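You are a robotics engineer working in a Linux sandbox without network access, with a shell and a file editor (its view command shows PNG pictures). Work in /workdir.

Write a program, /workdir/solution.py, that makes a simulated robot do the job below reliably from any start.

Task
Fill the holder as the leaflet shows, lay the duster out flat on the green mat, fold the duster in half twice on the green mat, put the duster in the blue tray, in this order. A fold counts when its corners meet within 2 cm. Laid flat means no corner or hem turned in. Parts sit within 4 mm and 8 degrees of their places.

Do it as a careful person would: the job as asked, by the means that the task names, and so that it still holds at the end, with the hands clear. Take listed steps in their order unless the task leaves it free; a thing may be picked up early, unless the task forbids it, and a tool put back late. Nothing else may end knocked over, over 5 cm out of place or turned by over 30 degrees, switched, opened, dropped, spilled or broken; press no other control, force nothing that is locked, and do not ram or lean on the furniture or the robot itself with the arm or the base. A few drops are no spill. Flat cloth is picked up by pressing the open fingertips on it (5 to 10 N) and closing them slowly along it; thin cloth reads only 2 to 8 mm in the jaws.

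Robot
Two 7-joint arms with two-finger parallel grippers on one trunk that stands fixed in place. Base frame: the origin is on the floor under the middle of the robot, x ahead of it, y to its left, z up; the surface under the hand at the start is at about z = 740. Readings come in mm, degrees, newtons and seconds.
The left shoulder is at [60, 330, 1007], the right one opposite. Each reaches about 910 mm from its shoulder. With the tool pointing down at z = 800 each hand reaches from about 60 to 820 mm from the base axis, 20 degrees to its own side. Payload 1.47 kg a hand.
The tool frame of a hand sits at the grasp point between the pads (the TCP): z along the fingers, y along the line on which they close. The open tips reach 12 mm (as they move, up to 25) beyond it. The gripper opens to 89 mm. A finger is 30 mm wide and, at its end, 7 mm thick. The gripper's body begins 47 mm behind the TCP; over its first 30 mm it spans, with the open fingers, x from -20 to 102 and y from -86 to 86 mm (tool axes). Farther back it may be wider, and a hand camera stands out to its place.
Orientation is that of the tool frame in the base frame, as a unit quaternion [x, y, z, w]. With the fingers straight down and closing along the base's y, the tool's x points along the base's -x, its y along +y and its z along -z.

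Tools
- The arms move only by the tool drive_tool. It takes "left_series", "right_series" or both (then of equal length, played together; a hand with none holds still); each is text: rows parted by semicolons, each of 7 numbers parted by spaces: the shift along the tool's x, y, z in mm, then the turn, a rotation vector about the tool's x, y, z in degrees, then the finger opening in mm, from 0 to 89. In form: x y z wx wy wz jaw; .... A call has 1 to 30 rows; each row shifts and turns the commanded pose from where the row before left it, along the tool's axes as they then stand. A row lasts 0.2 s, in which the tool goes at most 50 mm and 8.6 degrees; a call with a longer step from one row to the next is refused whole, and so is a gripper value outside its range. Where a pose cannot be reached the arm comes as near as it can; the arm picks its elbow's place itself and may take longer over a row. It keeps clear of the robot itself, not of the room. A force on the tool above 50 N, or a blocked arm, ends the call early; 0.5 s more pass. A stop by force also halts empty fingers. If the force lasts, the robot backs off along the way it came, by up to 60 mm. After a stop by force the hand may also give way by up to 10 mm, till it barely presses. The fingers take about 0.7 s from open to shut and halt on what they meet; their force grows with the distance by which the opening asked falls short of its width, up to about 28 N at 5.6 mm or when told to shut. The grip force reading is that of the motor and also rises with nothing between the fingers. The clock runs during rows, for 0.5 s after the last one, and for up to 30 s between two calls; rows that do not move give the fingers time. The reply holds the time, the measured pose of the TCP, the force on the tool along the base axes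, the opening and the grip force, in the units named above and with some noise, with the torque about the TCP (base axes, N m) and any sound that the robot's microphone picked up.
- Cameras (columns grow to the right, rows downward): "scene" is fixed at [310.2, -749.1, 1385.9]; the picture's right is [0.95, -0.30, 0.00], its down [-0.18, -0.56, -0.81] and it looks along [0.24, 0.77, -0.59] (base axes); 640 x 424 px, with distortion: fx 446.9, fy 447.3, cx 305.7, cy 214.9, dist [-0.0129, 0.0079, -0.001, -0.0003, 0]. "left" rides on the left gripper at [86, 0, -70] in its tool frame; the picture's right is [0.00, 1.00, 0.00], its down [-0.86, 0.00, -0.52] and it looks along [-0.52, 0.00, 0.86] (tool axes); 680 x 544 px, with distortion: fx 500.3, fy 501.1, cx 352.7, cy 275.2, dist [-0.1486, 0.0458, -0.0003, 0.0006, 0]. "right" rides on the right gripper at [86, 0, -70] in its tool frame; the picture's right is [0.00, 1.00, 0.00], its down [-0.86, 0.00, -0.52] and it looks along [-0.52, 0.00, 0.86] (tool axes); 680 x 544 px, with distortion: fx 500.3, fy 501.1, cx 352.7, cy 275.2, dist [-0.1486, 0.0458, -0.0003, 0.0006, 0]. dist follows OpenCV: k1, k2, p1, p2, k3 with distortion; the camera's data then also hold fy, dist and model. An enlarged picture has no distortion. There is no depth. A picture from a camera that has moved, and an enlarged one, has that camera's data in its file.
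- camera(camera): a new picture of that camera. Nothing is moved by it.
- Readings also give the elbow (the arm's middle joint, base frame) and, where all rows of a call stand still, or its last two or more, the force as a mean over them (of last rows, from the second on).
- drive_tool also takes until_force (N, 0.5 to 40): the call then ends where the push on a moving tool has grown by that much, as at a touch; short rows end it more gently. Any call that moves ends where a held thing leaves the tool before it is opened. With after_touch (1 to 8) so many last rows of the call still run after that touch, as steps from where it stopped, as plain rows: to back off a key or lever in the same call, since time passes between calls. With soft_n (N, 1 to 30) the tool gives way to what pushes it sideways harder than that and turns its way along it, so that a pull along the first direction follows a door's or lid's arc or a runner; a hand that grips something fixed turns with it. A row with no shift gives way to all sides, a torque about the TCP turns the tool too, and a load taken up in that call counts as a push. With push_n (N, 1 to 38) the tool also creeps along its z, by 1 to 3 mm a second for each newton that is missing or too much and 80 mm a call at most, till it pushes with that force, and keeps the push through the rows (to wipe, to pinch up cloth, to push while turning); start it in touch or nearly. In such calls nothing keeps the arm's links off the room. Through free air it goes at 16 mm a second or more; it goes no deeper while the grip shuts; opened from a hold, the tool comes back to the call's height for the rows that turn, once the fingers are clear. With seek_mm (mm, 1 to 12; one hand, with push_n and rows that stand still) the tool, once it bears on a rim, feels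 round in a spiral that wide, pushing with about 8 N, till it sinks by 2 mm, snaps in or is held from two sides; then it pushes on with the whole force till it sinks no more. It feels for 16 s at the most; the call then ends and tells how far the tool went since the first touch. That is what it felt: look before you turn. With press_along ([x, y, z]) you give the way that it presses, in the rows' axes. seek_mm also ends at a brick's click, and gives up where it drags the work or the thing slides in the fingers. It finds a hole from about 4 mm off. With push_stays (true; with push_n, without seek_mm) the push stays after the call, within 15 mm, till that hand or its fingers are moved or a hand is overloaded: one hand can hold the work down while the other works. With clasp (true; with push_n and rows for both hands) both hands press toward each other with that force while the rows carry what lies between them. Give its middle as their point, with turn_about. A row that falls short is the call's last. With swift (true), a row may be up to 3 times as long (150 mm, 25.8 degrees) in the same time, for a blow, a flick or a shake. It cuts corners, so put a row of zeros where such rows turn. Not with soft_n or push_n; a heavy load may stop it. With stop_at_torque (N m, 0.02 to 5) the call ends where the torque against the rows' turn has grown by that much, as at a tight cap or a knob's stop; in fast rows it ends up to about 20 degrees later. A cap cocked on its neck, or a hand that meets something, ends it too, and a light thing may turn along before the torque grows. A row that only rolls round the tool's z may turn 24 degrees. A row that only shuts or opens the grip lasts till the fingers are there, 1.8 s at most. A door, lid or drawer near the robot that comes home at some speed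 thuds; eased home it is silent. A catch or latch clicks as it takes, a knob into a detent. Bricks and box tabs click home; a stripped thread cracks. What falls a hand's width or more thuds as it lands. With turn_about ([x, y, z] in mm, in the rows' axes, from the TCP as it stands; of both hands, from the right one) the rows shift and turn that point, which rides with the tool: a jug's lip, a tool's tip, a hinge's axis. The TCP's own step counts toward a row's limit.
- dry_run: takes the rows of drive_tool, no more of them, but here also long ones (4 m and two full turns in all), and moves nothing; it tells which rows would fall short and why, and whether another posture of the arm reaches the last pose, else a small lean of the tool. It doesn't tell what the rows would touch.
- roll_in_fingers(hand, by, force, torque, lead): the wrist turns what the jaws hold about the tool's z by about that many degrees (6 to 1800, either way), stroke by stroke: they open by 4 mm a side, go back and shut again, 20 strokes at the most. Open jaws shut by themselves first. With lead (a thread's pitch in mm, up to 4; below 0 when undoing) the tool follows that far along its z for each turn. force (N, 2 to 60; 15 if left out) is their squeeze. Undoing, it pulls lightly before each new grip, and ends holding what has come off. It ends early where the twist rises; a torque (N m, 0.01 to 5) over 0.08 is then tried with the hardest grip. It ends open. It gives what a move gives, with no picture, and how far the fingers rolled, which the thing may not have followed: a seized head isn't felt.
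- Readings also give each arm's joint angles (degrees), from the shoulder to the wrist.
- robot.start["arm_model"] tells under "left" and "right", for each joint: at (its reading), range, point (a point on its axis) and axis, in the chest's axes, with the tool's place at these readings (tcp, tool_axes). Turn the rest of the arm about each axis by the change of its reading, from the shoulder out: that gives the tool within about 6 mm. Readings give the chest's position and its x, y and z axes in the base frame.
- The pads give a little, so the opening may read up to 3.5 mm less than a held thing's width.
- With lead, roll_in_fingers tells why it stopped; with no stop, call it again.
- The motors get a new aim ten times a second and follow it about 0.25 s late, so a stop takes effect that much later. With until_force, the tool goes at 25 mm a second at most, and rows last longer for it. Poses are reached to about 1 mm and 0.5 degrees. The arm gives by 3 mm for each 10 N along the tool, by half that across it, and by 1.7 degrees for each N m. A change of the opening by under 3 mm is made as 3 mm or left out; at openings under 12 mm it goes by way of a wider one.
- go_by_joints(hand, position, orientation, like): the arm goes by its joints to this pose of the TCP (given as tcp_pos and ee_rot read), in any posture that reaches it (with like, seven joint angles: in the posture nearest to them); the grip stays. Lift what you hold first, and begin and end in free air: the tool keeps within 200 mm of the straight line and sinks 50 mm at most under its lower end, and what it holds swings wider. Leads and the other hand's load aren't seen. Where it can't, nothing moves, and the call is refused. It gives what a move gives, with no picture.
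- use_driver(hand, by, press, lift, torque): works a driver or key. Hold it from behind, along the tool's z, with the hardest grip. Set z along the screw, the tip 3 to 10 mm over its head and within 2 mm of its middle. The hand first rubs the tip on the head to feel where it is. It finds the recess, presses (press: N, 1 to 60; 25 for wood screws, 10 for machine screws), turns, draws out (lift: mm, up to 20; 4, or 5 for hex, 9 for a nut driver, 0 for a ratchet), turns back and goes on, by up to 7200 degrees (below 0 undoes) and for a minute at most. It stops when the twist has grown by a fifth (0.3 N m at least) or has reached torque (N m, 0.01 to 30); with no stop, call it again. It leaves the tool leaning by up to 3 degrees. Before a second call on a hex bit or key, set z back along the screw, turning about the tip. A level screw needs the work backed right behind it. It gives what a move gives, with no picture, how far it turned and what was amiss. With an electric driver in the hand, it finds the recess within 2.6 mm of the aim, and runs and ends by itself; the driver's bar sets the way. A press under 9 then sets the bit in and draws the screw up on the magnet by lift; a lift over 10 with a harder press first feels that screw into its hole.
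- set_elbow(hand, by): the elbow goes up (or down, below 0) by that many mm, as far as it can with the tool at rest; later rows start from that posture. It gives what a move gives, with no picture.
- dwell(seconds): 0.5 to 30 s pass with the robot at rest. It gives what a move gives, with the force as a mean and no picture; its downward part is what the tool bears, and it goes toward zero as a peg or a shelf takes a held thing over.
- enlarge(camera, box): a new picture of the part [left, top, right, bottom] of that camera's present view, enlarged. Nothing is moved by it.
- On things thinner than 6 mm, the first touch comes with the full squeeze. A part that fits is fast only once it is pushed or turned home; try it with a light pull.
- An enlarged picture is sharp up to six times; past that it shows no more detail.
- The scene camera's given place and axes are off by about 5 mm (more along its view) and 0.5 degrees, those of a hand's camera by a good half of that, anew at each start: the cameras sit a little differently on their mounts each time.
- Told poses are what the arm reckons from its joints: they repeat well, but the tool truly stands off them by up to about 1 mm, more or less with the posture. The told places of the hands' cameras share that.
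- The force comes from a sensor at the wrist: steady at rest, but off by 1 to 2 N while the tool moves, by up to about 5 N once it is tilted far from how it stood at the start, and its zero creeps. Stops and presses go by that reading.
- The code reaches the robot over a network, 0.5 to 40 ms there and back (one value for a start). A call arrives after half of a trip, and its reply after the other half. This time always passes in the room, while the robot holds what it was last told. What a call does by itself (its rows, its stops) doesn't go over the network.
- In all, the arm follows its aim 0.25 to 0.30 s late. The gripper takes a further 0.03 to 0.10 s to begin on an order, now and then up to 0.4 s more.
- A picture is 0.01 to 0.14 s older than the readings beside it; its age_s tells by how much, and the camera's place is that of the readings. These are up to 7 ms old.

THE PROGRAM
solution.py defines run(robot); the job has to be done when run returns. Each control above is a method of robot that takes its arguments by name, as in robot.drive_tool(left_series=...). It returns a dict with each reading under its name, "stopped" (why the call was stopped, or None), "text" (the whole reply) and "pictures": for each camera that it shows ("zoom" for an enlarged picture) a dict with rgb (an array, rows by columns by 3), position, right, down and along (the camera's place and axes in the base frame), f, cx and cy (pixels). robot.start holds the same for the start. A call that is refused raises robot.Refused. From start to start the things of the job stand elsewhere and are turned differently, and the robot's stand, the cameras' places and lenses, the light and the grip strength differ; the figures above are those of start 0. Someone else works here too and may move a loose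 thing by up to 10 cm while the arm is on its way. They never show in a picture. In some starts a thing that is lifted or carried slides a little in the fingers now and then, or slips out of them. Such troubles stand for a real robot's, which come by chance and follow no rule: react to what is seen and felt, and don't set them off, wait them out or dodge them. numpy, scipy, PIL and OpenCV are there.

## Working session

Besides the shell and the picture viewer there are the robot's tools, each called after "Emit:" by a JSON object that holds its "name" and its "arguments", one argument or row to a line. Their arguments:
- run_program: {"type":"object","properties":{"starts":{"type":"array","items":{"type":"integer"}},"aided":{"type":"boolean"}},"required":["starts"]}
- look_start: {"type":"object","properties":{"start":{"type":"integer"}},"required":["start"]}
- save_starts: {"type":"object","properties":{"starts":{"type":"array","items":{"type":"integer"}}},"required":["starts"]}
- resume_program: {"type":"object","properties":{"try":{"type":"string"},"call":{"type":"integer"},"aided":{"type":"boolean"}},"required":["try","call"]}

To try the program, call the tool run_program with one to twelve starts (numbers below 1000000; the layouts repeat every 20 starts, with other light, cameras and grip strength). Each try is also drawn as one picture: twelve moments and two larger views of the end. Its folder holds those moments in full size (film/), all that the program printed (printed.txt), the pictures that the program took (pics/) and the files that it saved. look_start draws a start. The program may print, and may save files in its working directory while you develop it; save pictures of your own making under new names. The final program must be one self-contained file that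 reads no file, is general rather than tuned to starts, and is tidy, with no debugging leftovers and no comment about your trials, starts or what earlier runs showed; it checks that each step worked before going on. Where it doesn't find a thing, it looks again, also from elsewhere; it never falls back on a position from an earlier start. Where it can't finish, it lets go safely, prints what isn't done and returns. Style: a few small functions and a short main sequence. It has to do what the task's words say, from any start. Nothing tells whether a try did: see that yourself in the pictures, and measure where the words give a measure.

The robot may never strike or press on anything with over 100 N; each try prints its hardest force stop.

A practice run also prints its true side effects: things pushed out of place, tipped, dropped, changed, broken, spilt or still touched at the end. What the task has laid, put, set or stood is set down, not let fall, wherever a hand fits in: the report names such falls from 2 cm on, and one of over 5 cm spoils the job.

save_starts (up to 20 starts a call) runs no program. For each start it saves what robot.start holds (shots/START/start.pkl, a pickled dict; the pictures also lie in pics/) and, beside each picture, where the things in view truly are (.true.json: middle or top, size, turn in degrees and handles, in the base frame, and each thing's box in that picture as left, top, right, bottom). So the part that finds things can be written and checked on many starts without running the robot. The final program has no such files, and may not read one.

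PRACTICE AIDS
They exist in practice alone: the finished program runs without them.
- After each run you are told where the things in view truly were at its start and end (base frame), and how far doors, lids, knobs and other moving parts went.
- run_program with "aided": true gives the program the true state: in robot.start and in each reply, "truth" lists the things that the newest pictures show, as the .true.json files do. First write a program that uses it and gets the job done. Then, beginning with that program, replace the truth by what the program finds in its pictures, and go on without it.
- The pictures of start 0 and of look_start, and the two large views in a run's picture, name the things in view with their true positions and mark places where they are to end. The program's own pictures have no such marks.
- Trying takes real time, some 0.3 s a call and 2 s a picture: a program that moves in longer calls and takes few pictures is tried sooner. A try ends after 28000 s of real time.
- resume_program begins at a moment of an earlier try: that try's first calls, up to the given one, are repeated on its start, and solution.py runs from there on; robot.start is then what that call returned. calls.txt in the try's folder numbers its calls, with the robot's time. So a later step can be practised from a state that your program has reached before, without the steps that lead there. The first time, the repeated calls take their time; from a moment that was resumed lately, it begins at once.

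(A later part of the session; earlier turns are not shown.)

```bash
cd /workdir && cat src/3_arms.py src/dev.py
```

```text
# ---------------------------------------------------------------- the arms

PLAIN_POSTURE = [-10, -35, 0, 135, 0, 63, 0]


def shoulder(hand):
    return np.array([60.0, 330.0 * SIDE[hand], 1007.0])


def other(hand):
    return "left" if hand == "right" else "right"


def easy_yaw(hand, place):
    """The yaw at which the wrist is in the middle of its range."""
    return bearing(place[:3] - shoulder(hand)) + 180 * SIDE[hand]


def strain(hand, pose):
    """How awkward a pose is for an arm; over 100 it is out of reach."""
    along = tool_axes(pose)[:, 2]
    flange = pose[:3] - 247 * along
    span = flange - shoulder(hand)
    wrist = span - 76 * unit(span - (span @ along) * along)
    stretch = length(wrist)
    elbow = np.arccos(np.clip((stretch ** 2 + 351 ** 2 - 298 ** 2) / (702 * stretch), -1, 1))
    forearm = np.degrees(np.arcsin(wrist[2] / stretch) - elbow) - 13
    bend = forearm + 90 - np.degrees(np.arctan2(along @ heading(bearing(span)), -along[2]))
    twist = abs(wrap(pose[3] - easy_yaw(hand, flange)))
    return (max(0, stretch - 560) / 5 + max(0, 240 - stretch) / 3 + 100 * (not 160 < stretch < 635)
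            + 30 * ramp(bend, 15, -5) + twist / 15 + 10 * max(0, twist - 158))


def gripper_boxes(jaw):
    """The fingers, knuckles, body, camera and plug as boxes in the tool frame."""
    knuckles = 68 + jaw / 5
    return np.array(finger_boxes(jaw) + [
        ((-11, 11), (-knuckles, knuckles), (-80, -38)), ((-24, 24), (-64, 64), (-80, -47)),
        ((-38, 38), (-60, 60), (-250, -80)), ((68, 106), (-22, 22), (-110, -58)), ((-70, 0), (-21, 21), (-150, -88))])


def clearance(pose, jaw, obstacles):
    """The gap between the gripper and a cloud of points, or 20 if it is wider."""
    boxes = gripper_boxes(jaw)
    local = (obstacles - pose[:3]) @ tool_axes(pose)
    local = local[((local > boxes.min(axis=(0, 2)) - 20) & (local < boxes.max(axis=(0, 2)) + 20)).all(axis=1)]
    over = np.abs(local[:, None] - boxes.mean(axis=2)) - np.ptp(boxes, axis=2) / 2
    return (length(np.maximum(over, 0)) + np.minimum(over.max(axis=2), 0)).min(initial=20)


def crowding(pose, jaw, obstacles):
    """A cost for coming near things; over 100 the gripper would touch them."""
    gap = clearance(pose, jaw, obstacles)
    return max(0, 20 - gap) + 10 * max(0, 8 - gap)


def gripper_points(pose, jaw):
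    return pose[:3] + np.vstack([box_points(box, 25) for box in gripper_boxes(jaw)]) @ tool_axes(pose).T


def hands_meet(steps, jaws):
    """Whether the two grippers would touch each other on their way through some poses."""
    gaps = [clearance(left, jaws["left"], gripper_points(right, jaws["right"]))
            for left, right in zip(steps["left"], steps["right"])]
    return min(gaps) < min(6, gaps[0] - 2)


def view_pose(hand, eye, yaw=180):
    """A pose within reach from which the camera looks down from eye, or from near it at the same spot."""
    back = unit(at_height(shoulder(hand), eye[2]) - eye)
    for retreat in range(0, 400, 20):
        slant = np.degrees(np.arctan2(retreat * back @ heading(yaw), eye[2] - TABLE_Z))
        pose = pose_with(CAMERA, eye + retreat * back, yaw, PLUMB_LEAN - slant)
        if strain(hand, pose) < 100:
            break
    return pose


def as_text(rows):
    return ";".join(" ".join(f"{value:.3f}" for value in row) for row in rows)


class Arms:
    """Moves the two hands through poses and takes their pictures."""

    def __init__(self, robot):
        self.robot = robot
        self.state = robot.dwell(seconds=0.5)
        self.jaws = dict.fromkeys(SIDE, OPEN)
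        self.white = {}
        self.unreached = {}

    def pose(self, hand):
        pose = pose_of(self.state[hand + "_tcp_pos"], Rotation.from_quat(self.state[hand + "_ee_rot"]).as_matrix())
        about = easy_yaw(hand, pose) + SIDE[hand] * self.state[hand + "_joint angles"][6]
        pose[3] = about + wrap(pose[3] - about)
        return pose

    def opening(self, hand):
        return float(np.clip(self.state[hand + "_opening"], 0, OPEN))

    def force(self, hand):
        return np.array(self.state.get(hand + "_mean force", self.state[hand + "_force"]))

    def drive(self, rows, **options):
        """Play rows for one or both hands; tell whether they ran to their end."""
        count = len(next(iter(rows.values())))
        for part in np.array_split(np.arange(count), -(-count // 30)):
            series = {hand + "_series": as_text([steps[k] for k in part]) for hand, steps in rows.items()}
            self.state = self.robot.drive_tool(**series, **options)
            if self.state["stopped"]:
                return False
        return True

    def route(self, hand, path):
        route = np.vstack([self.unreached.get(hand, self.pose(hand)), path])
        for pose in route[1:]:
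            pose[3] = easy_yaw(hand, pose) + wrap(pose[3] - easy_yaw(hand, pose))
        return route

    def rows(self, hand, poses):
        return [[*((b[:3] - a[:3]) @ tool_axes(a)),
                 *Rotation.from_matrix(tool_axes(a).T @ tool_axes(b)).as_rotvec(degrees=True),
                 self.jaws[hand]] for a, b in zip(poses, poses[1:])]

    def move(self, paths, speed=230, jaw=None, settle=0, **options):
        """Take each hand through its poses, in step with the other; tell whether they got there."""
        routes = {hand: self.route(hand, path) for hand, path in paths.items()}
        if jaw is not None:
            self.jaws.update(dict.fromkeys(paths, jaw))
        legs = np.diff(list(routes.values()), axis=1)
        needed = np.maximum(length(legs[..., :3]) / (0.2 * speed),
                            np.minimum(np.abs(legs[..., 3:]).sum(axis=-1), 1.3 * length(legs[..., 3:])) / 8.4)
        times = np.r_[0, np.cumsum(needed.max(axis=0) + 1e-6)]
        ticks = np.linspace(0, times[-1], int(times[-1]) + 2)
        steps = {hand: [self.pose(hand)] * len(ticks) for hand in SIDE}
        for hand, route in routes.items():
            steps[hand] = list(np.stack([np.interp(ticks, times, column) for column in route.T], axis=1))
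        if hands_meet(steps, self.jaws):
            return False
        rows = {hand: self.rows(hand, steps[hand] + steps[hand][-1:] * settle) for hand in routes}
        arrived = ran = self.drive(rows, **options)
        for hand, route in routes.items():
            self.unreached.pop(hand, None)
            if ran and hand + " hand out of reach" in self.state["text"]:
                self.unreached[hand] = route[-1]
                arrived = arrived and length(route[-1, :3] - self.pose(hand)[:3]) < 8
        return arrived

    def shift(self, hands, by, **options):
        return self.move({hand: shifted(self.pose(hand), by) for hand in hands}, **options)

    def grip(self, hands, jaw, steps=1, **options):
        rows = {hand: [[0] * 6 + [width] for width in [*np.linspace(self.opening(hand), jaw, steps + 1)[1:], jaw]]
                for hand in hands}
        self.jaws.update(dict.fromkeys(hands, jaw))
        return self.drive(rows, **options)

    def press_down(self, hand, force, rows, **options):
        down = (-UP @ tool_axes(self.pose(hand))).tolist()
        return self.drive({hand: [[0] * 6 + [self.jaws[hand]]] * rows}, push_n=force, press_along=down, **options)

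    def travel(self, poses, height=920, **options):
        """Go to poses by a way that stays over a height."""
        paths = {}
        for hand, goal in poses.items():
            ends = [self.pose(hand), goal]
            paths[hand] = [shifted(end, UP * max(0, height - end[2])) for end in ends] + [goal]
        return self.move(paths, **options)

    def travel_alone(self, hand, pose, **options):
        """Go to a pose while the other hand makes room."""
        away = {other(hand): self.rest_pose(other(hand))}
        if length(self.pose("left")[:3] - self.pose("right")[:3]) < 300 and not self.travel(away, **options):
            higher = max(SIDE, key=lambda name: self.pose(name)[2])
            self.shift([higher], [0, 150 * SIDE[higher], 0])
            self.travel(away, **options)
        return self.travel({hand: pose, **away}, **options)

    def untwist(self):
        """Bring an empty arm that has wound itself up back into its plain posture."""
        for hand in SIDE:
            if np.abs(self.state[hand + "_joint angles"])[[0, 2, 4]].max() > 100:
                rest = self.rest_pose(hand)
                self.travel_alone(hand, rest, height=1000)
                with suppress(self.robot.Refused):
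                    self.state = self.robot.go_by_joints(
                        hand=hand, position=rest[:3].tolist(), like=PLAIN_POSTURE,
                        orientation=Rotation.from_matrix(tool_axes(rest)).as_quat().tolist())
                    self.unreached.pop(hand, None)

    @staticmethod
    def rest_pose(hand):
        return np.array([430, 400 * SIDE[hand], 1060, 180, -15, 0], float)

    def look(self, hand):
        shot = self.robot.camera(camera=hand)["pictures"][hand]
        if hand not in self.white:
            self.white[hand] = white_of(shot["rgb"])
        return Picture(shot, self.white[hand], self.pose(hand), self.opening(hand))

    def look_with_both(self, centre, height, apart=190, yaw=180):
        """Pictures from both hands, side by side over a place."""
        self.travel({hand: view_pose(hand, at_height(centre, TABLE_Z + height) + [0, side * apart, 0], side * yaw)
                     for hand, side in SIDE.items()}, jaw=OPEN, settle=1)
        return [self.look(hand) for hand in SIDE]



# ================================================================ DEV HOOKS
import pickle, time, builtins, functools
np.set_printoptions(suppress=True, linewidth=250, precision=1)
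class Dev:
    t0 = time.time(); truth = {}; n = 0; clock = 0; calls = 0; arms = None; limit = 1e9
def fmt(v):
    if isinstance(v, Picture): return 'pic%d' % v.n
    if isinstance(v, Part): return v.name
    if isinstance(v, (float, np.floating)): return '%.2f' % v
    if isinstance(v, np.ndarray): return str(np.round(v, 2 if np.abs(v).max(initial=0) <= 1 else 1).tolist()).replace(' ', '') if v.size < 20 else 'arr%s' % (v.shape,)
    if isinstance(v, (tuple, list)): return '(' + ' '.join(fmt(x) for x in v[:8]) + ')'
    if isinstance(v, dict): return '{' + ' '.join(fmt(k) + ':' + fmt(x) for k, x in v.items()) + '}'
    return str(v) if isinstance(v, (str, int, bool, np.bool_, np.integer, type(None))) else '.'
def log(*a):
    with open('log.txt', 'a') as f: builtins.print('%4.0f %5.1f #%d' % (time.time() - Dev.t0, Dev.clock, Dev.calls), *[fmt(x) for x in a], file=f)
class Spy:
    def __init__(s, r):
        s.r = r; s.start = r.start; s.Refused = r.Refused
        for t in r.start.get('truth', []): Dev.truth[t['name']] = t
    def __getattr__(s, name):
        def call(**kw):
            r = getattr(s.r, name)(**kw); Dev.calls += 1
            Dev.clock = r.get('clock', Dev.clock)
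            for t in r.get('truth', []): Dev.truth[t['name']] = t
            if name == 'camera': Dev.shot = r['pictures'][kw['camera']]; Dev.hand = kw['camera']
            if name == 'drive_tool':
                extra = {k: str(v)[:110] for k, v in r.items() if k not in ('stopped', 'text', 'clock', 'truth', 'pictures') and not k.startswith(('stop', 'left_', 'right_', 'chest', 'left joints', 'right joints'))}
                for h in SIDE:
                    if h + '_series' in kw:
                        y, p, ro = Rotation.from_matrix(Rotation.from_quat(r[h + '_ee_rot']).as_matrix() * [-1, 1, -1]).as_euler('ZYX', degrees=True)
                        log('  mv', h[0], np.array([*r[h + '_tcp_pos'], y, -p, ro]), 'F', np.array(r[h + '_force']), 'w', r[h + '_opening'], 'q', np.round(r[h + '_joint angles']).astype(int), *[k for k in kw if 'series' not in k])
                st = r['stopped'] or ''
                if 'as much as was asked' in st: log('  mv touch')
                elif st: log('  STOP', st[:200])
                if extra: log('  NOTE', *[k[:5] + v[v.find(': '):][:70] for k, v in extra.items()])
            return r
        return call
_look = Arms.look
def look(self, hand):
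    p = _look(self, hand); Dev.n += 1; p.n = Dev.n
    shot = dict(Dev.shot); shot['rgb'] = cv2.imencode('.jpg', shot['rgb'][:, :, ::-1], [cv2.IMWRITE_JPEG_QUALITY, 97, cv2.IMWRITE_JPEG_SAMPLING_FACTOR, cv2.IMWRITE_JPEG_SAMPLING_FACTOR_444])[1]
    with open('pics.pkl', 'ab') as f: pickle.dump(dict(n=p.n, hand=hand, shot=shot, white=self.white[hand], pose=self.pose(hand), jaw=self.opening(hand), truth=dict(Dev.truth), clock=Dev.clock), f)
    return p
Arms.look = look
def trace(*names):
    for name in names:
        owner, _, attr = name.rpartition('.')
        f = getattr(globals()[owner], attr) if owner else globals().get(name)
        if f is None: continue
        def g(*a, _f=f, _n=attr, **k):
            r = _f(*a, **k); log(_n, *[x for x in a if not isinstance(x, (Arms, Table))], '->', r); return r
        if owner: setattr(globals()[owner], attr, g)
        else: globals()[name] = g
def snap(arms, centre, half=200):
    if not hasattr(Dev, 'sc'): Dev.sc = arms.robot.start.get('pictures', {}).get('scene') or arms.robot.camera(camera='scene')['pictures']['scene']
    c = Dev.sc
    q = np.array([c['right'], c['down'], c['along']]) @ (np.array(centre) - c['position'])
    u, v, k = c['cx'] + c['f'] * q[0] / q[2], c['cy'] + c['f'] * q[1] / q[2], half * c['f'] / q[2]
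    try: arms.robot.enlarge(camera='scene', box=[int(max(0, u - 1.5 * k)), int(max(0, v - k)), int(min(640, u + 1.5 * k)), int(min(424, v + k))])
    except arms.robot.Refused: pass
def true_cloth(tag=''):
    d = Dev.truth.get('duster')
    if not d: return
    c = np.array(d['own_corners'])
    log('TRUE', tag, c.astype(int), 'open', d['lies_open'], 'top', d['top_z'], 'sides', length(c - np.roll(c, -1, 0)).round().astype(int))
    return c
trace('fit_flat', 'take', 'see_held', 'see_hole', 'insert', 'seat', 'turn_up', 'rake', 'holder_is_full', 'Table.see_tray', 'misfit', 'lies_clear', 'Table.see_holder', 'Table.see_part', 'pinch_up', 'approach', )
def act(name):
    f = globals()[name]
    def g(arms, *a, **k):
        n = Dev.calls; log('>>', name)
        if name == 'fold' and a[2] is FOLDS[0]: closeup(arms, a[0], a[1], a[1].frame)
        r = f(arms, *a, **k); Dev.last = name
        log('ACT' if Dev.calls > n else 'ACT no' if name == 'wipe' else 'skip', name + (str(np.argmin(length(hem_spots(a[1]) - a[2]))) if name == 'wipe' else '*' if name == 'spread' and a[3] else ('_first' if a[2] is FOLDS[0] else '_second') if name == 'fold' else ''), r); return r
    globals()[name] = g
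for name in ('spread', 'wipe', 'drag_out', 'fold', 'put_away'): act(name)
_lac = look_at_cloth
def look_at_cloth(arms, table, *a, **k):
    cloth = _lac(arms, table, *a, **k); own = true_cloth()
    log('SEEN p%d' % Dev.n, 'area', openness(cloth), 'flaws', flaws(cloth).round().astype(int), 'dents', dents(cloth).round().astype(int), 'edges', length(edges_of(cloth.frame)).round().astype(int), 'frame', cloth.frame[:, :2].round().astype(int))
    if getattr(Dev, 'last', '') in ('fold', 'put_away'): closeup(arms, table, cloth, cloth.frame); Dev.last = ''
    if time.time() - Dev.t0 > Dev.limit: raise Unfinished('dev time')
    return cloth
def held_log(name):
    f = globals()[name]
    def g(arms, hands, *a, **k):
        log('HELD', [arms.opening(h) for h in hands], int(length(span(arms))) if len(hands) == 2 else '', '-' if a and a[0][0] < -0.5 else '')
        return f(arms, hands, *a, **k)
    globals()[name] = g
_po0 = pinch_once
def pinch_once(arms, pinches, *a):
    _po0(arms, pinches, *a)
    if len(pinches) == 1 and length(span(arms)) < 125: log('SAY', 'pinch', *[arms.opening(h) for h in pinches])
_ef = exact_frame
def exact_frame(arms, table, cloth):
    fr = _ef(arms, table, cloth); log('EXACT', fr[:, :2], np.array(Dev.truth['duster']['own_corners']).astype(int) if 'duster' in Dev.truth else ''); return fr
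def own(): return np.array(Dev.truth['duster']['own_corners'])
def gap(): return length(own() - own()[:, None]).max()
def mark_halves(down, second):
    low = np.argsort(np.argsort(own() @ down)) >= 2
    if second: Dev.order = [int(np.flatnonzero((Dev.inner == i) & (low == l))[0]) for i, l in ((0, 1), (1, 1), (1, 0), (0, 0))]; Dev.down = down; Dev.hd = None
    else: Dev.inner = low
def pairs(tag):
    c = own()[Dev.order]; v = np.cross(Dev.down, UP); v = -v * np.sign(v[0])
    log('SAY', 'pinch ' + tag, np.array([(c[1] - c[0]) @ Dev.down, (c[1] - c[0]) @ v]).round().astype(int), np.array([(c[3] - c[2]) @ Dev.down, (c[2] - c[3]) @ v]).round().astype(int), int((c[1] - c[2]) @ Dev.down))
def stack(cloth, away=None):
    c, f = own()[Dev.order], cloth.frame
    k = int(np.argmin(length(f - c.mean(axis=0)))); ax = [unit(f[k] - f[(k + 1) % 4]), unit(f[k] - f[k - 1])]
    if Dev.hd is None: Dev.hd = int(np.argmax(np.array(ax) @ (heading(180) if away is None else away)))
    u, v = ax[Dev.hd], ax[1 - Dev.hd]; q = (c - at_height(f[k], 743)) @ np.array([u, v, UP]).T
    log('SAY', 'STACK u', q[:, 0].round().astype(int), 'v', q[:, 1].round().astype(int), 'z', q[:, 2].round().astype(int), 'gap %.0f/%.0f' % (length(q[:, :2] - q[:, None, :2]).max(), gap()), 'top', int(Dev.truth['duster']['top_z'] - 742))
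    return f[k], u, v, q
_pf = plan_fold
def plan_fold(table, ends, skew, how, goal):
    r = _pf(table, ends, skew, how, goal); log('SAY', 'pinch', 'k%.1f' % skew)
    if 'duster' in Dev.truth and r[1]:
        try:
            mark_halves(heading(-r[2]), how is FOLDS[1])
            if how is FOLDS[1]: pairs('s')
        except IndexError: Dev.order = [0, 1, 2, 3]; Dev.down = heading(-r[2]); Dev.hd = None; log('SAY', 'pinch order?')
    return r
def STEP(arms, tag, hand):
    arms.robot.enlarge(camera=hand, box=[130, 160, 570, 480]); pairs(tag)
_rr = raise_ridge
def raise_ridge(arms, table, *a):
    _rr(arms, table, *a)
_grip = Arms.grip
def grip(self, hands, jaw, *a, **k):
    r = _grip(self, hands, jaw, *a, **k)
    if jaw in (0, LIGHT) and len(hands) == 1 and self.pose(list(hands)[0])[2] < 790 and self.opening(list(hands)[0]) < 13:
        log('SAY', 'pinch', 'j%d' % jaw, self.opening(list(hands)[0]))
    return r
Arms.grip = grip
def STAGE(arms, near, tag):
    c = np.mean([fingertips(arms.pose(h)) for h in SIDE], axis=0)
    snap(arms, c, 90); arms.robot.enlarge(camera=near, box=[190, 250, 510, 480])
    if 'duster' in Dev.truth:
        c = np.array(Dev.truth['duster']['own_corners'])
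        log('STAGE', tag, c.astype(int), length(c - np.roll(c, -1, 0)).astype(int), [arms.opening(h) for h in SIDE])
held_log('release'); held_log('tip_over')
_hm = hands_meet
def hands_meet(poses, jaws):
    r = _hm(poses, jaws)
    if r: log('NOTE guard', poses['left'][-1], poses['right'][-1])
    return r
def closeup(arms, table, cloth, points):
    hand = Dev.hand
    p = Picture(Dev.shot, arms.white[hand], arms.pose(hand), 89); px = p.pixels(np.array(points))
    lo, hi = np.maximum(px.min(0) - 25, 0).astype(int), np.minimum(px.max(0) + 25, [679, 543]).astype(int)
    try: arms.robot.enlarge(camera=hand, box=[*lo.tolist(), *hi.tolist()])
    except arms.robot.Refused: pass
def see(arms, table):
    return look_at_cloth(arms, table)
def resumed(robot):
    arms = Arms(Spy(robot)); t = Table(); arms.robot.camera(camera='scene'); T = Dev.truth
    t.mat = Flat(at_height(T['green mat']['top'], 742), 0, MAT_SIZE)
    t.holder = Flat(at_height(T['wooden holder']['centre'], 768), T['wooden holder']['yaw'], HOLDER_SIZE)
    t.tray = Flat(at_height(T['blue tray'].get('centre') or T['blue tray']['top'], 760), T['blue tray']['yaw'], TRAY_SIZE)
    t.seated = set(PARTS); t.duster = np.array(T['duster']['centre']); log('HOLDER DONE')
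    return arms, t
def peek(arms, hand):
    arms.robot.enlarge(camera=hand, box=[130, 150, 570, 543]); snap(arms, fingertips(arms.pose(hand)) - 30 * UP, 80)
RNG = np.random.default_rng()
def corner_shots(arms, table, cloth):
    c, u, v, q = stack(cloth); out = unit(u + v)
    for off, height in ((None, 0),):
        hand = Dev.hand
        if off:
            cands = [(strain(h, p), h, p) for h in SIDE for yaw in (bearing(out) + 180, bearing(out), bearing(out) + 90, bearing(out) - 90) for lean, roll in [{0: (-51, 0), 180: (-5, 0), 90: (-31, 0), 270: (-31, 0)}[round(yaw - bearing(out) - 180) % 360]]
                     for p in [pose_with(CAMERA, c + off * out * (1 if lean != -31 else 0.75) + height * UP, yaw, lean, roll)]]
            cost, hand, pose = cheapest(cands)
            if cost > 100: return
            arms.travel_alone(hand, pose, jaw=OPEN, settle=1)
        p = arms.look(hand); px = p.pixels(c + np.array([[15, 15], [-70, 15], [-70, -70], [15, -70]]) @ [u, v])
        lo, hi = np.maximum(px.min(0), 0).astype(int), np.minimum(px.max(0), [679, 543]).astype(int)
        try: z = arms.robot.enlarge(camera=hand, box=[*lo.tolist(), *hi.tolist()])['pictures']['zoom']
        except arms.robot.Refused: continue
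        z = dict(z); z['rgb'] = cv2.imencode('.png', z['rgb'][:, :, ::-1])[1]
        with open('corners.pkl', 'ab') as f: pickle.dump(dict(shot=z, c=c, u=u, v=v, q=q, off=off, frame=cloth.frame, outline=cloth.outline, white=arms.white[hand], call=Dev.calls), f)
```

```bash
cd /workdir && cat s2.sh f2.sh f3.py tw.py pk.py wp.py; ls; ls -d runs/* 2>/dev/null | tail -30
```

```text
#!/bin/bash
cd /workdir; python3 sm.py $1 -q | sed -E 's/ own\[.*//; s/ #[0-9]+ p/ p/; s/!SAY Not done \(dev time.*/T/' | tr '\n' ' ' | sed -E 's/== /\n/g; s/pokes ([0-9]+) seats ([0-9]+) ups ([0-9]+) stops ([0-9]+) notes [0-9]+; end/H\1,\2,\3,\4/g; s/ f\[[^]]*\]//g; s/>fold_first/\n  F1/g; s/>fold_second/\n  F2/g; s/>put_away/\n  PUT/g; s/(\]\]) [0-9]+ p[0-9]+ d\[[^]]*\] e\[[^]]*\] GAP ?[0-9]* ?\[\[[^>s]*\]\]/\1/g; s/>//g; s/GAP [0-9]+ \[\[[^ ]*\]\]//g; s/!SAY //g; s/Traceback.*dev time/T/'
#!/bin/bash
cd /workdir; for d in runs/$1_*; do echo -n "${d#runs/}"; grep -E "SAY|Error|STOP|Unfin|ACT (fold_second|put)|SEEN" $d/log.txt | awk '/SEEN/{ if(a){ match($0,/dents [^ ]* edges [^ ]*/); print substr($0,RSTART,RLENGTH)}; a=0; next} /ACT/{a=1; if($5=="put_away")print "@  PUT"; next} {$1=$2=$3="";print}' | sed -E 's/ *SAY (pinch )?//; s/^\(([0-9]+ [0-9]+ )/@(\1/; s/STACK //; s/dents /d/; s/edges /e/; s/; the commanded.*//; s/stopped in row//' | cut -c1-100 | tr '\n' ' ' | tr '@' '\n'; echo; done
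import glob,re,json,sys,numpy as np,pk,cv2
import solution as S
np.set_printoptions(suppress=True,precision=0,linewidth=200)
ims=[]
for f in sorted(glob.glob('runs/%s_*/log.txt'%sys.argv[1])):
    L=open(f).read().split('\n'); D=None
    for k in [k for k,l in enumerate(L) if 'ACT fold_second' in l]:
        j=max(m for m in range(k) if '>> fold' in L[m]); blk=L[j:k]
        h=[m for m,l in enumerate(blk) if 'HELD' in l]
        i=next((m for m in range(k,len(L)) if 'SEEN' in L[m]),None)
        if not h or not i: continue
        D=D or pk.load(f.split('/')[1]); n=int(re.search(r'SEEN p(\d+)',L[i]).group(1))
        fr=np.array(json.loads(L[i].split('frame ')[1])); c=fr.mean(0); own=np.array(json.loads(re.search(r'\[\[.*\]\]',L[i-1]).group(0)))
        j7=[m for m,l in enumerate(blk) if 'pinch j' in l]
        mv=[l for l in blk[j7[-1]:h[0]] if re.search('mv [lr] ',l)]
        hems=re.search('mv ([lr])',[l for l in blk[:j7[-1]] if re.search('mv [lr] ',l)][-1]).group(1)
        w=lambda s:[float(re.search(r' w (\S+)',l).group(1)) for l in mv if 'mv '+s in l]
        pose=json.loads(re.search(r'\[.*?\]',mv[2]).group(0)) if len(mv)>2 else [0]*6
        k0=np.argmin(S.length(fr-own[:,:2].mean(0))); o=own[np.argsort(own[:,2])]-[*fr[k0],743]
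        g=S.length(own[:,None,:2]-own[:,:2]).max()
        print(f[14:17],'p%d'%n,'#'+L[j].split('#')[1].split()[0],hems,' '.join(blk[m].split('pinch ')[1].replace(' ',':')[:-1] for m in j7),'h',w(hems),'c',w('l' if hems=='r' else 'r'),'tip%d'%abs(pose[5]),'GAP %d'%g,str(o.tolist()).replace(' ','').replace('],[',' '))
        p=pk.pic(D[n]); G=S.grid(np.array([*c[:2],748]),110,0.8)[::-1,::-1]; px=p.pixels(G).astype(np.float32)
        im=cv2.remap(p.raw,px[...,0],px[...,1],2); cv2.putText(im,'%s p%d %s g%d'%(f[14:17],n,hems,g),(5,20),0,0.6,(255,255,255),2); ims.append(im)
pk.sheet(ims,7,230,'v/a.jpg')
import glob,re,json,sys,numpy as np,pk,cv2
import solution as S
np.set_printoptions(suppress=True,precision=0,linewidth=200)
ims=[]
for f in sorted(glob.glob('runs/%s_*/log.txt'%sys.argv[1])):
    L=open(f).read().split('\n'); D=None
    for k in [k for k,l in enumerate(L) if 'ACT put_away' in l]:
        j=max(m for m in range(k) if '>> put_away' in L[m]); blk=L[j:k]
        h=[m for m,l in enumerate(blk) if 'HELD' in l]
        se=[l for l in L[k:] if 'SEEN' in l]
        if not h or not se: continue
        mv=[l for l in blk[:h[0]] if re.search('mv [lr] ',l)][-1]
        pose=np.array(json.loads(re.search(r'\[.*?\]',mv).group(0)))
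        D=D or pk.load(f.split('/')[1]); n=int(re.search(r'SEEN p(\d+)',se[0]).group(1)); T=D[n]['truth']['blue tray']
        c=np.array(T.get('centre') or T['top']); fr=np.array(json.loads(se[0].split('frame ')[1]))
        print(f[14:17],'tray',c[:2],T['yaw'],'tip',S.fingertips(pose)-[*c[:2],0],'yaw',pose[3],blk[h[0]].split('HELD')[1],'frame',(fr-c[:2]).astype(int).tolist())
        p=pk.pic(D[n]); g=S.grid(np.array([*c[:2],750]),140,0.8)[::-1,::-1]; px=p.pixels(g).astype(np.float32)
        im=cv2.remap(p.raw,px[...,0],px[...,1],1); cv2.putText(im,f[14:17],(5,20),0,0.7,(255,0,0),2); ims.append(im)
pk.sheet(ims,5,300,'v/a.jpg')
import pickle, cv2, numpy as np, sys
def load(run):
    out = {}
    with open(f'/workdir/runs/{run}/pics.pkl','rb') as f:
        while True:
            try: d = pickle.load(f)
            except EOFError: break
            out[d['n']] = d
    return out
def rgb(d): return cv2.imdecode(d['shot']['rgb'], 1)[:, :, ::-1].copy()
def pic(d):
    import solution as S
    shot = dict(d['shot']); shot['rgb'] = rgb(d)
    p = S.Picture(shot, d['white'], d['pose'], d['jaw']); p.n = d['n']; p.raw = shot['rgb']; p.truth = d['truth']; p.pose = d['pose']; p.jaw = d['jaw']
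    return p
def sheet(ims, cols, width, out):
    ims = [cv2.resize(i, (width, int(width * i.shape[0] / i.shape[1])), interpolation=cv2.INTER_AREA) for i in ims]
    h = max(i.shape[0] for i in ims)
    ims = [np.pad(i, ((0, h - i.shape[0]), (0, 0), (0, 0))) for i in ims]
    while len(ims) % cols: ims.append(np.zeros_like(ims[0]))
    cv2.imwrite(out, np.vstack([np.hstack(ims[k:k + cols]) for k in range(0, len(ims), cols)])[:, :, ::-1])
if __name__ == '__main__':
    cols, width = int(sys.argv[1]), int(sys.argv[2]); ims = []
    for a in sys.argv[3:]:
        if 'start' in a: D = load(a); tag = a; continue
        lo, _, hi = a.partition('-')
        for n in range(int(lo), int(hi or lo) + 1):
            if n not in D: continue
            im = rgb(D[n]); cv2.putText(im, f'{tag[9:]} p{n}', (5, 30), 0, 1, (255, 0, 0), 2); ims.append(im)
    sheet(ims, cols, width, '/workdir/v/a.jpg')
import glob,re,json,sys,numpy as np,pk,cv2
import solution as S
ims=[]; n_bad=0; import collections; T=collections.defaultdict(list)
for f in sorted(glob.glob('runs/%s_*/log.txt'%sys.argv[1])):
    L=open(f).read().split('\n'); D=None
    se=[k for k,l in enumerate(L) if 'SEEN' in l]
    for a,b in zip(se,se[1:]):
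        act=[l for l in L[a:b] if ' ACT ' in l]
        if not act: continue
        name=re.search(r'ACT ([a-z_]*)',act[-1]).group(1); T[name].append(int(L[b].split()[0])-int(L[a].split()[0]))
        if 'ACT wipe' not in act[-1]: continue
        A,B=[float(re.search(r'area ([\d.]+)',L[k]).group(1)) for k in (a,b)]
        if A-B<0.045 or len(ims)>=16: continue
        D=D or pk.load(f.split('/')[1])
        if n_bad<3:
            n_bad+=1; print(f); print('\n'.join(re.sub(r' q \[.*?\]','',l)[:120] for l in L[a:b] if '  mv' in l)[:1900])
        for k in (a,b):
            n=int(re.search(r'SEEN p(\d+)',L[k]).group(1)); p=pk.pic(D[n]); c=D[n]['truth']['green mat']['top']
            g=S.grid(np.array([*c[:2],746]),200,1)[::-1,::-1]; px=p.pixels(g).astype(np.float32)
            im=cv2.remap(p.raw,px[...,0],px[...,1],1); cv2.putText(im,f[14:17]+' '+act[-1].split()[4],(5,20),0,0.7,(255,0,0),2); ims.append(im)
print({k:(len(v),int(np.mean(v))) for k,v in T.items()})
pk.sheet(ims,6,290,'v/a.jpg')
base.py
build.sh
cn.py
e1.py
e2.py
e3.py
ed.py
ex.sh
f2.sh
f3.py
g1.py
heaps.py
last.sh
log.txt
mont.py
ov.py
pics
pk.py
runs
s2.sh
set.sh
sh.pkl
sh1.py
sh2.py
sh3.py
sh4.pkl
sh4.py
sh5.py
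shots
sm.py
sm.sh
solution.py
src
src_021
src_022
src_027
src_044
src_065
src_069
src_075
src_083
start0
sub.py
t1.py
t10.py
t11.py
t12.py
t13.py
t14.py
t15.py
t16.py
t17.py
t178.py
t18.py
t19.py
t2.py
t20.py
t21.py
t22.py
t23.py
t24.py
t25.py
t26.py
t27.py
t28.py
t3.py
t4.py
t5.py
t6.py
t7.py
t8.py
t9.py
tw.py
util.py
v
wp.py
z.sh
z2.sh
zs.sh
zz.sh
runs/078_start160
runs/079_start160
runs/080_start160
runs/081_start160
runs/082_start160
runs/083_start181
runs/083_start182
runs/083_start183
runs/083_start184
runs/083_start185
runs/083_start187
runs/083_start189
runs/083_start192
runs/083_start193
runs/083_start194
runs/083_start196
runs/083_start199
runs/084_start183
runs/085_start200
runs/085_start201
runs/085_start202
runs/085_start203
runs/085_start204
runs/085_start206
runs/085_start207
runs/085_start208
runs/085_start210
runs/085_start212
runs/085_start215
runs/085_start219
```

```bash
cd /workdir && python3 tw.py 085 && ./s2.sh 085 | cut -c1-420
```

```text
200 tray [ 491. -302.] -92.0 tip [ 44. -62. 763.] yaw -137.2  (4.30)   frame [[106, 54], [-28, 99], [-70, -38], [64, -80]]
201 tray [ 372. -211.] -180.0 tip [106. 322. 774.] yaw -115.2  (0.00)   frame [[108, 335], [-31, 361], [-58, 221], [86, 195]]
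201 tray [ 372. -211.] -180.0 tip [ 50. -48. 762.] yaw -134.4  (0.30)   frame [[112, 89], [-25, 123], [-63, -14], [74, -46]]
202 tray [ 496. -435.] -102.0 tip [ 34. -66. 763.] yaw -146.8  (2.40)   frame [[90, 42], [-41, 90], [-91, -53], [47, -96]]
203 tray [ 574. -269.] -175.0 tip [-79. 300. 762.] yaw -53.5  (0.00)   frame [[-52, 323], [-193, 342], [-209, 200], [-66, 185]]
203 tray [ 574. -269.] -175.0 tip [-78. 302. 762.] yaw -52.5  (0.00)   frame [[-51, 325], [-192, 343], [-208, 201], [-64, 187]]
203 tray [ 574. -269.] -175.0 tip [-77. 304. 761.] yaw -51.3  (0.00)   frame [[-49, 328], [-190, 343], [-204, 201], [-60, 189]]
203 tray [ 574. -269.] -175.0 tip [-76. 306. 760.] yaw -50.5  (0.50)   frame [[-47, 330], [-187, 344], [-200, 202], [-56, 191]]
203 tray [ 574. -269.] -175.0 tip [ 15.   0. 781.] yaw -129.8  (0.70)   frame [[34, 153], [-114, 185], [-136, 43], [5, 27]]
203 tray [ 574. -269.] -175.0 tip [ 55. -54. 763.] yaw -130.1  (2.90)   frame [[94, 67], [-46, 94], [-67, -50], [69, -70]]
204 tray [ 418. -242.] -96.0 tip [ 44. -59. 762.] yaw -141.7  (5.00)   frame [[65, 59], [-76, 71], [-83, -81], [56, -80]]
206 tray [ 456. -364.] -91.0 tip [ 43. -60. 760.] yaw -135.8  (3.20)   frame [[69, 60], [-72, 77], [-71, -89], [67, -88]]
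206 tray [ 456. -364.] -91.0 tip [ 43. -58. 761.] yaw -136.2  (3.20)   frame [[108, 48], [-20, 100], [-71, -31], [59, -83]]
207 tray [ 430. -371.] -89.0 tip [ 43. -58. 764.] yaw -133.7  (5.20)   frame [[99, 54], [-37, 96], [-77, -40], [59, -80]]
208 tray [ 525. -292.] -85.0 tip [ 49. -50. 762.] yaw -130.1  (3.00)   frame [[48, 75], [-91, 67], [-77, -89], [63, -68]]
208 tray [ 525. -292.] -85.0 tip [ 51. -50. 763.] yaw -130.2  (4.40)   frame [[85, 72], [-57, 89], [-73, -53], [68, -69]]
215 tray [ 496. -399.] -92.0 tip [ 34. -60. 764.] yaw -137.1  (3.60)   frame [[80, 53], [-61, 93], [-89, -56], [47, -85]]

085_start200 H0,5,0,0 2426s 23 D 30 S 90 w5 90 w7 90 w0 86 w1 92 w3 87 w6 88 S 41 S 65 S 99 w3 94 S 97 p44 Pk0.1 
  F1 51 p47 d[2,5,8,2] e[140,285,140,277] GAP[[-1,-2,3],[16,3,2]] Pk-0.4 Ps [3,16] [2,-1] 273 Pj7 5.90 Pj0 8.50 Pj7 10.40 Pj0 4.00 
  F2 29 p50 d[5,13,17,3] e[148,151,159,145]  S 60 S 98 w3 96 w0 96 p60 Pk-0.8 
  F1 50 p63 d[2,5,3,1] e[140,279,138,273] GAP[[6,-3,13],[-1,0,3]] Pk0.1 Ps [3,6] [0,-1] 277 Pj7 11.50 Pj0 3.60 Pj0 4.00 Pj7 6.50 
  F2 26 p66 d[3,6,2,4] e[146,144,140,140]  
  PUT 26 p69 d[6,6,4,5] e[142,143,141,140]  All done. 
085_start201 H3,6,0,1 6402s 25 D 37 S 90 S 86 w0 86 S 95 w3 89 S 96 S 99 w1 98 p47 Pk0.9 
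  F1 50 p50 d[3,9,5,3] e[139,282,140,276] GAP[[15,2,21],[2,1,1]] Pk-0.3 Ps [1,2] [-2,15] 272 !LOST Pj7 6.50 Pj0 4.30 Pj7 5.90 
  F2 26 p53 d[5,3,5,4] e[141,142,144,140]  !LOST 
  PUT 26 p56 d[5,4,6,4] e[141,142,146,142]  
  PUT 25 p61 d[5,5,7,19] e[141,142,141,141]  D 27 S 54 S 94 w2 96 w0 59 S 95 S 95 w0 91 w1 92 S 95 w0 89 S 95 w2 97 p91 Pk1.4 
  F1 50 p94 d[3,6,5,1] e[139,282,140,276] GAP[[-1,1,3],[2,-2,15]] Pk-0.7 Ps [-2,2] [-1,-1] 268 Pj7 4.70 Pj0 4.30 Pj7 6.80 
  F2 27 p97 d[13,13,13,19] e[146,137,176,142]  S 29 S 58 S 58 S 38 S 75 S 98 w3 98 no w2 98 S 96 w3 96 S 94 w2 88 w3 88 !NOTE left : the arm would meet the other arm; short by 30.0 mm and 0.0 degrees) s D 34 S 71 S 93 w1 92 w0 94 S 93 S 86 w5 95 w2 99 S 97 S 98 p144 Pk0.0 
  F1 51 p147 d[5,5,5,2] e[139,280,138,280] GAP[[1,1,2],[1,3,12]] Pk-0.2 Ps [3,1] [-1,1] 272 Pj7 5.90 Pj0 3.70 Pj7 6.50 
  F2 27 p150 d[5,8,24,3] e[143,148,163,138]  S 32 D 42 S 69 S 86 S 96 w1 96 w0 98 p166 Pk-1.4 
  F1 51 p169 d[3,5,3,2] e[140,281,140,278] GAP[[3,-4,9],[9,3,5]] Pk0.1 Ps [3,9] [4,3] 277 Pj7 8.10 Pj0 8.10 Pj0 8.40 Pj7 4.70 
  F2 28 p172 d[5,7,15,8] e[143,151,169,137]  Not done (out of time): fold it twice, put it in the tray. 
085_start202 H0,5,0,0 5008s 21 D 34 S 61 S 95 p31 Pk-2.1 
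  F1 50 p34 d[2,6,4,2] e[141,283,139,275] GAP[[1,3,4],[3,9,7]] Pk0.1 Ps [-3,1] [9,3] 276 Pj7 6.50 Pj0 4.10 Pj7 5.60 
  F2 21 p37 d[24,17,6,19] e[120,133,137,165]  D 21 D 24 S 74 S 97 w3 98 w2 98 S 96 w2 88 w3 86 w5 88 w7 91 w6 92 w1 92 S 97 p63 Pk1.2 
  F1 50 p66 d[3,5,7,2] e[138,284,138,273] GAP[[3,-6,2],[4,-8,5]] Pk-1.5 Ps [6,3] [-8,4] 273 Pj7 6.50 Pj0 4.10 Pj7 6.80 
  F2 28 p69 d[8,21,21,16] e[161,162,151,135]  P0.00 !miss S 28 D 27 S 31 D 29 D 37 S 95 !STOP  (right hand): the arm was blocked !NOTE the r !STOP  (right hand): the arm was blocked (forearm on the other arm) !NOTE the l !STOP  (left hand): the arm was blocked (arm near the other arm) !NOTE the l !NOTE left : the arm would meet the other arm; short by 13.0 mm and 0.0 degrees) w3 !NOTE left : the arm would meet the ot
  F1 48 p97 d[2,7,6,2] e[140,278,140,264] GAP[[1,-3,6],[5,4,16]] Pk0.3 Ps [3,1] [4,5] 273 Pj7 8.00 Pj0 8.00 Pj0 4.10 Pj7 7.10 
  F2 26 p100 d[5,28,20,6] e[155,165,134,140]  S 62 S 78 S 74 S 82 S 95 !LOST w1 83 S 92 w2 85 w5 87 w3 91 w7 94 p123 Pk-2.1 
  F1 49 p126 d[4,9,5,2] e[140,282,140,270] GAP[[4,1,12],[3,1,1]] Pk0.3 Ps [-1,4] [1,3] 274 !LOST Pj7 7.10 Pj0 5.30 
  F2 25 p129 d[10,3,6,9] e[141,143,140,139]  
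  PUT 27 p132 d[3,4,15,14] e[139,151,145,145]  All done. 
085_start203 H0,5,0,0 4796s 22 D 36 S 69 S 98 no w3 98 S 99 p33 Pk0.7 
  F1 50 p36 d[3,6,5,2] e[137,282,137,278] GAP[[3,0,2],[4,0,3]] Pk0.2 Ps [0,4] [0,3] 274 Pj7 6.00 Pj0 4.80 Pj7 5.30 
  F2 27 p39 d[5,7,12,4] e[141,142,155,142]  S 26 D 41 S 60 S 91 S 96 w2 96 w0 96 w1 94 w3 92 !LOST w5 95 p58 Pk-1.3 
  F1 49 p61 d[3,8,6,1] e[140,280,139,266] GAP[[4,-6,17],[0,-1,2]] Pk-0.1 Ps [-1,0] [6,4] 274 Pj7 6.70 Pj0 3.60 Pj7 5.50 
  F2 26 p64 d[5,4,7,3] e[141,144,143,139]  
  PUT 26 p67 d[8,4,6,2] e[142,143,144,139]  
  PUT 26 p70 d[8,4,6,3] e[141,143,145,139]  
  PUT 26 p73 d[9,4,7,2] e[141,143,145,139]  
  PUT 26 p76 d[10,4,7,2] e[141,143,145,139]  S 58 S 54 S 94 w1 88 w3 89 w0 90 !LOST S 95 w0 86 w5 88 w2 89 S 94 w0 94 p97 Pk-1.6 
  F1 49 p100 d[4,7,3,2] e[138,280,137,276] GAP[[-6,7,2],[7,2,13]] Pk0.0 Ps [2,7] [7,6] 272 Pj7 6.00 Pj0 4.80 Pj7 4.10 
  F2 27 p103 d[8,25,28,4] e[150,157,170,138]  S 31 S 33 D 37 S 33 D 37 S 89 w4 89 w1 91 p123 Pk-1.7 
  F1 47 p126 d[8,8,4,3] e[139,275,139,269] GAP[[-4,-25,1],[6,11,11]] Pk0.8 Ps [11,6] [25,-4] 275 !LOST Pj7 6.50 Pj0 4.30 Pj7 5.30 
  F2 26 p129 d[5,4,11,4] e[139,146,145,139]  !LOST 
  PUT 25 p132 d[9,12,10,5] e[151,144,142,130]  
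  PUT 26 p135 d[6,7,3,3] e[142,145,138,139]  All done. 
085_start204 H2,5,0,0 4581s 21 D 42 S 63 S 78 S 93 w2 95 w0 97 S 94 w0 90 w5 91 w2 88 w7 88 w4 88 w6 88 w1 88 !miss S 90 w0 89 w5 90 w4 90 S 93 w2 94 p51 Pk-0.2 
  F1 48 p54 d[3,5,6,2] e[137,280,135,275] GAP[[5,-8,0],[0,2,2]] Pk-0.7 Ps [2,0] [8,5] 275 Pj7 5.90 Pj0 4.00 Pj7 6.90 
  F2 29 p57 d[6,14,30,14] e[148,165,166,144]  !LOST S 36 S 78 S 76 S 78 S 79 S 73 S 79 S 76 S 92 w2 85 w5 92 p83 Pk0.4 
  F1 47 p86 d[3,12,4,1] e[139,279,136,270] GAP[[12,1,16],[2,2,7]] Pk0.8 Ps [2,2] [-1,12] 271 Pj7 5.90 Pj0 5.00 Pj7 6.30 
  F2 26 p89 d[13,10,14,4] e[143,142,158,137]  S 27 !LOST P2.30 S 56 S 90 w0 86 w3 86 w1 88 w4 90 w5 90 w6 92 w2 93 S 95 w3 92 S 95 p111 Pk0.1 
  F1 49 p114 d[3,8,2,2] e[138,279,136,272] GAP[[-5,0,0],[1,6,2]] Pk0.4 Ps [6,1] [0,5] 278 Pj7 7.30 Pj0 5.90 Pj7 7.30 
  F2 26 p117 d[5,3,7,3] e[141,140,146,139]  
  PUT 26 p120 d[3,7,4,6] e[142,152,139,140]  All done. 
085_start206 H12,5,0,0 5390s 22 D 32 S 59 S 70 S 94 w0 96 p33 Pk0.6 
  F1 49 p36 d[4,4,3,2] e[138,279,135,274] GAP[[0,5,2],[2,-5,0]] Pk0.6 Ps [-5,0] [5,-2] 275 Pj7 11.20 Pj0 9.50 Pj0 4.40 Pj7 6.80 
  F2 26 p39 d[3,6,3,4] e[144,144,141,140]  
  PUT 27 p42 d[7,18,3,14] e[142,166,137,148]  S 22 S 42 S 54 S 72 S 92 w1 86 w5 87 w3 88 w0 90 S 92 w0 90 w1 91 S 80 S 95 w0 89 w2 91 S 94 w1 95 S 94 w2 94 S 96 p78 Pk-0.5 
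  F1 48 p81 d[2,4,13,2] e[135,278,139,274] GAP[[12,-5,3],[2,-6,4]] S 48 S* 50 !LOST S* 25 D 38 !LOST S 34 S 32 S 60 S 88 w0 91 w2 87 w3 89 w1 89 w4 89 S 85 w2 84 w3 91 w1 91 S 95 w2 88 w3 90 S 92 p117 Pk-0.2 
  F1 49 p120 d[2,6,4,1] e[138,278,137,271] GAP[[1,-5,5],[0,0,9]] Pk-0.3 Ps [5,1] [0,0] 277 !LOST Pj7 7.10 Pj0 4.10 Pj7 6.80 
  F2 26 p123 d[4,6,4,5] e[145,145,143,141]  
  PUT 25 p126 d[12,9,5,7] e[138,140,140,139]  All done. 
085_start207 H2,5,0,0 1400s 22 D 39 S 89 w1 87 w0 93 w3 93 S 92 no w0 92 S 98 w3 98 p37 Pk-0.8 
  F1 50 p40 d[4,3,4,3] e[138,277,139,279] GAP[[2,-2,4],[1,5,2]] Pk-0.4 Ps [2,2] [5,1] 277 Pj7 10.40 Pj0 8.50 Pj0 3.60 Pj7 6.00 
  F2 26 p43 d[4,5,4,4] e[145,143,140,139]  
  PUT 26 p46 d[9,7,3,6] e[143,142,141,140]  All done. 
085_start208 H3,5,0,0 4621s 23 D 44 S 96 w3 99 S 98 w0 99 p33 Pk1.9 
  F1 50 p36 d[2,4,7,2] e[140,282,138,277] GAP[[2,-6,6],[16,-4,2]] Pk-1.4 Ps [-4,16] [6,2] 273 Pj7 4.80 Pj0 4.10 Pj7 10.70 Pj0 10.00 
  F2 30 p39 d[23,9,21,43] e[159,147,186,169]  D 44 !miss S 42 S* 36 D 53 !LOST S 73 !LOST S 89 w1 80 S 84 w2 85 w0 85 no w3 85 w5 82 S 94 S 85 p68 D 34 S 66 S 80 !STOP  (right hand): the force on the tool passed its limit at 50 N (the readings are from after the stop) S 86 !STOP  (right hand): the force on the tool passed its limit at 50 N (the readings are from after the stop) w0 83 S 95 w2 95 p78 Pk3.0 
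  F1 49 p81 d[2,9,8,2] e[142,277,141,271] GAP[[-4,-12,0],[3,11,10]] Pk-0.1 Ps [12,-4] [11,3] 269 !LOST Pj7 6.70 Pj0 4.40 Pj7 5.90 
  F2 26 p84 d[4,7,4,4] e[140,142,144,141]  
  PUT 27 p87 d[4,9,9,10] e[140,157,141,143]  S 28 S 51 S 54 S* 43 S* 33 S 77 S 90 w0 94 w2 87 w3 91 S 99 p110 Pk-0.2 
  F1 51 p113 d[3,8,3,3] e[142,284,139,279] GAP[[6,-4,2],[0,-5,2]] Pk-0.7 Ps [4,6] [-5,0] 271 !LOST !LOST Pj7 6.70 Pj0 4.10 Pj7 5.20 
  F2 26 p116 d[6,3,3,4] e[144,145,141,142]  
  PUT 26 p119 d[5,5,3,8] e[143,142,142,142]  All done. 
085_start210 H0,5,0,0 6489s 25 D 47 S 58 S 91 S 95 p35 Pk0.6 
  F1 49 p38 d[4,3,3,2] e[137,275,137,277] GAP[[5,-2,11],[-2,3,3]] Pk0.2 Ps [3,-2] [2,5] 277 Pj7 5.20 Pj0 4.00 Pj7 6.50 
  F2 30 p41 d[10,10,25,6] e[156,151,180,142]  S 32 D 33 S 38 !miss S 38 D 33 S 50 S 66 S 75 S 90 w0 87 w5 89 w3 95 S 86 w5 86 w7 89 w2 88 w3 89 S 93 S 96 p78 Pk-0.4 
  F1 49 p81 d[2,6,3,1] e[137,279,137,273] GAP[[3,9,8],[-2,5,4]] Pk-0.1 Ps [5,-2] [-9,3] 269 Pj7 6.50 Pj0 8.80 Pj7 4.80 
  F2 30 p84 d[13,16,17,2] e[157,156,171,140]  S 26 !STOP  (right hand): the force on the tool passed its limit at 50 N (the readings are from after the stop) P0.80 !miss S 28 P0.00 !miss S 27 S 45 S 95 S 95 w1 93 p103 Pk-3.0 
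  F1 49 p106 d[2,6,5,3] e[137,283,138,270] GAP[[-4,-9,1],[-1,15,7]] Pk1.3 Ps [15,-1] [-9,4] 276 Pj7 6.00 Pj0 6.50 Pj7 5.20 
  F2 27 p109 d[9,11,10,8] e[147,142,166,138]  P0.50 !miss S 27 P0.00 !miss S 29 !LOST P0.00 !miss S 29 P2.00 S 27 !LOST S 30 S 86 w5 86 w7 92 !LOST w3 83 S 94 S 93 !LOST !LOST !miss S 93 S 94 w0 88 w5 90 w2 92 S 95 w1 95 S 95 w2 88 w3 94 S 94 S 96 w0 89 w1 91 p152 Pk3.0 
  F1 48 p155 d[9,11,5,3] e[139,278,136,268] GAP[[5,-7,17],[4,1,1]] Pk0.5 Ps [1,4] [7,5] 273 Pj7 6.50 Pj0 5.20 Pj7 11.20 Pj0 11.20 
  F2 32 p158 d[9,45,48,4] e[184,186,182,149]  Not done (out of time): fold it twice, put it in the tray. 
085_start212 H0,5,0,0 6912s 24 D 40 S 79 S 85 w2 83 S 92 S 96 S 96 S 97 S 95 w0 91 w2 90 w5 91 S 95 S 95 w0 95 w2 89 S 95 S 95 w2 90 w0 88 S 94 S 96 w2 88 w0 89 w5 88 S 94 S 96 w2 89 w0 92 w5 93 S 95 S 95 w0 88 w2 89 w5 90 w4 90 S 94 S 95 w0 95 w2 91 S 95 S 94 w0 88 w5 90 w2 90 w7 91 S 87 w0 87 w1 93 S 94 w0 90 w5 92 w2 92 S 87 w0 85 w1 94 S 93 w0 93 S 95 S 94 w0 95 p115 Pk1.0 
  F1 50 p118 d[2,7,2,2] e[140,280,134,277] GAP[[2,4,4],[-6,-16,4]] Pk0.1 Ps [-4,2] [16,6] 273 Pj7 6.00 Pj0 4.70 Pj7 6.80 
  F2 27 p121 d[4,25,11,3] e[160,149,146,137]  S 31 S 49 !LOST S 95 w2 88 w3 89 w0 92 S 94 w3 91 w0 89 w5 90 w7 82 S 95 w0 96 S 94 w3 90 w1 87 w0 88 w2 90 !miss S 86 w0 85 w1 85 w5 84 w7 84 !miss S 80 S 97 w2 90 w0 92 S 95 w1 94 S 95 w0 95 w2 90 S 97 p172 Pk-1.9 
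  F1 50 p175 d[3,5,6,2] e[137,278,137,278] GAP[[5,-2,12],[-3,-5,6]] Pk-0.2 Ps [2,5] [-5,-3] 266 Pj7 10.40 Pj0 9.10 Pj0 5.70 Pj7 9.60 Pj0 6.50 
  F2 29 p178 d[8,17,12,5] e[163,149,153,143]  Not done (out of time): fold it twice, put it in the tray. 
085_start215 H46,14,2,3 4508s 21 D 33 S 88 w5 88 w7 90 w2 89 w3 88 w0 83 !miss S 86 w5 86 w7 87 w2 82 !LOST S 94 w1 95 p95 Pk-2.6 
  F1 50 p98 d[3,5,2,2] e[140,280,140,278] GAP[[1,-3,2],[6,3,13]] Pk0.8 Ps [3,1] [3,6] 276 Pj7 6.40 Pj0 3.60 Pj7 5.60 
  F2 27 p101 d[5,8,5,6] e[155,143,141,142]  P0.40 !miss S 27 S 26 !LOST P1.60 S 61 !LOST !miss S 61 !miss S 60 S 62 S 84 S 96 w0 97 p122 Pk2.3 
  F1 50 p125 d[2,6,3,5] e[140,278,138,278] GAP[[-2,-2,2],[2,4,4]] Pk0.5 Ps [2,-2] [4,2] 272 Pj7 6.00 Pj0 3.60 Pj7 6.00 
  F2 27 p128 d[6,17,12,12] e[155,157,140,141]  S 24 S 26 D 32 S 86 w0 88 w1 93 w3 91 !LOST S 95 w1 95 p146 Pk-1.1 
  F1 50 p149 d[12,5,3,2] e[139,280,139,274] GAP[[0,-8,12],[1,0,11]] Pk0.5 Ps [8,0] [0,1] 275 Pj7 6.40 Pj0 4.00 Pj7 5.60 
  F2 26 p152 d[5,8,10,4] e[147,145,140,142]  
  PUT 26 p155 d[5,13,10,5] e[146,151,139,142]  All done. 
085_start219 H3,6,1,0 7029s 23 D 37 S 54 S 90 w2 78 D 31 D 29 S 65 S 91 w0 91 p44 Pk3.0 
  F1 49 p47 d[2,5,3,2] e[139,279,137,267] GAP[[1,11,2],[-1,-3,12]] Pk0.7 Ps [11,-1] [-3,-1] 271 Pj7 5.60 Pj0 4.00 Pj7 5.90 
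  F2 26 p50 d[11,12,8,7] e[145,142,142,143]  D 27 D 40 S 45 S 42 S 92 S 91 w2 95 w3 95 w7 94 w0 91 w5 91 S 80 S 90 w2 87 w5 87 w7 83 S 86 no w2 86 w3 81 !miss S 79 S 92 w2 93 w3 93 w7 93 S 88 !LOST S 38 S 89 no w2 89 no w3 89 S 94 w0 88 w5 89 w2 90 S 82 S 93 w6 91 w3 93 !LOST S 42 S 45 S* 37 S 34 S 34 S 31 !LOST S 24 !STOP  (right hand): the force on the tool passed its limit at 50 N (the readings are from after the 
```

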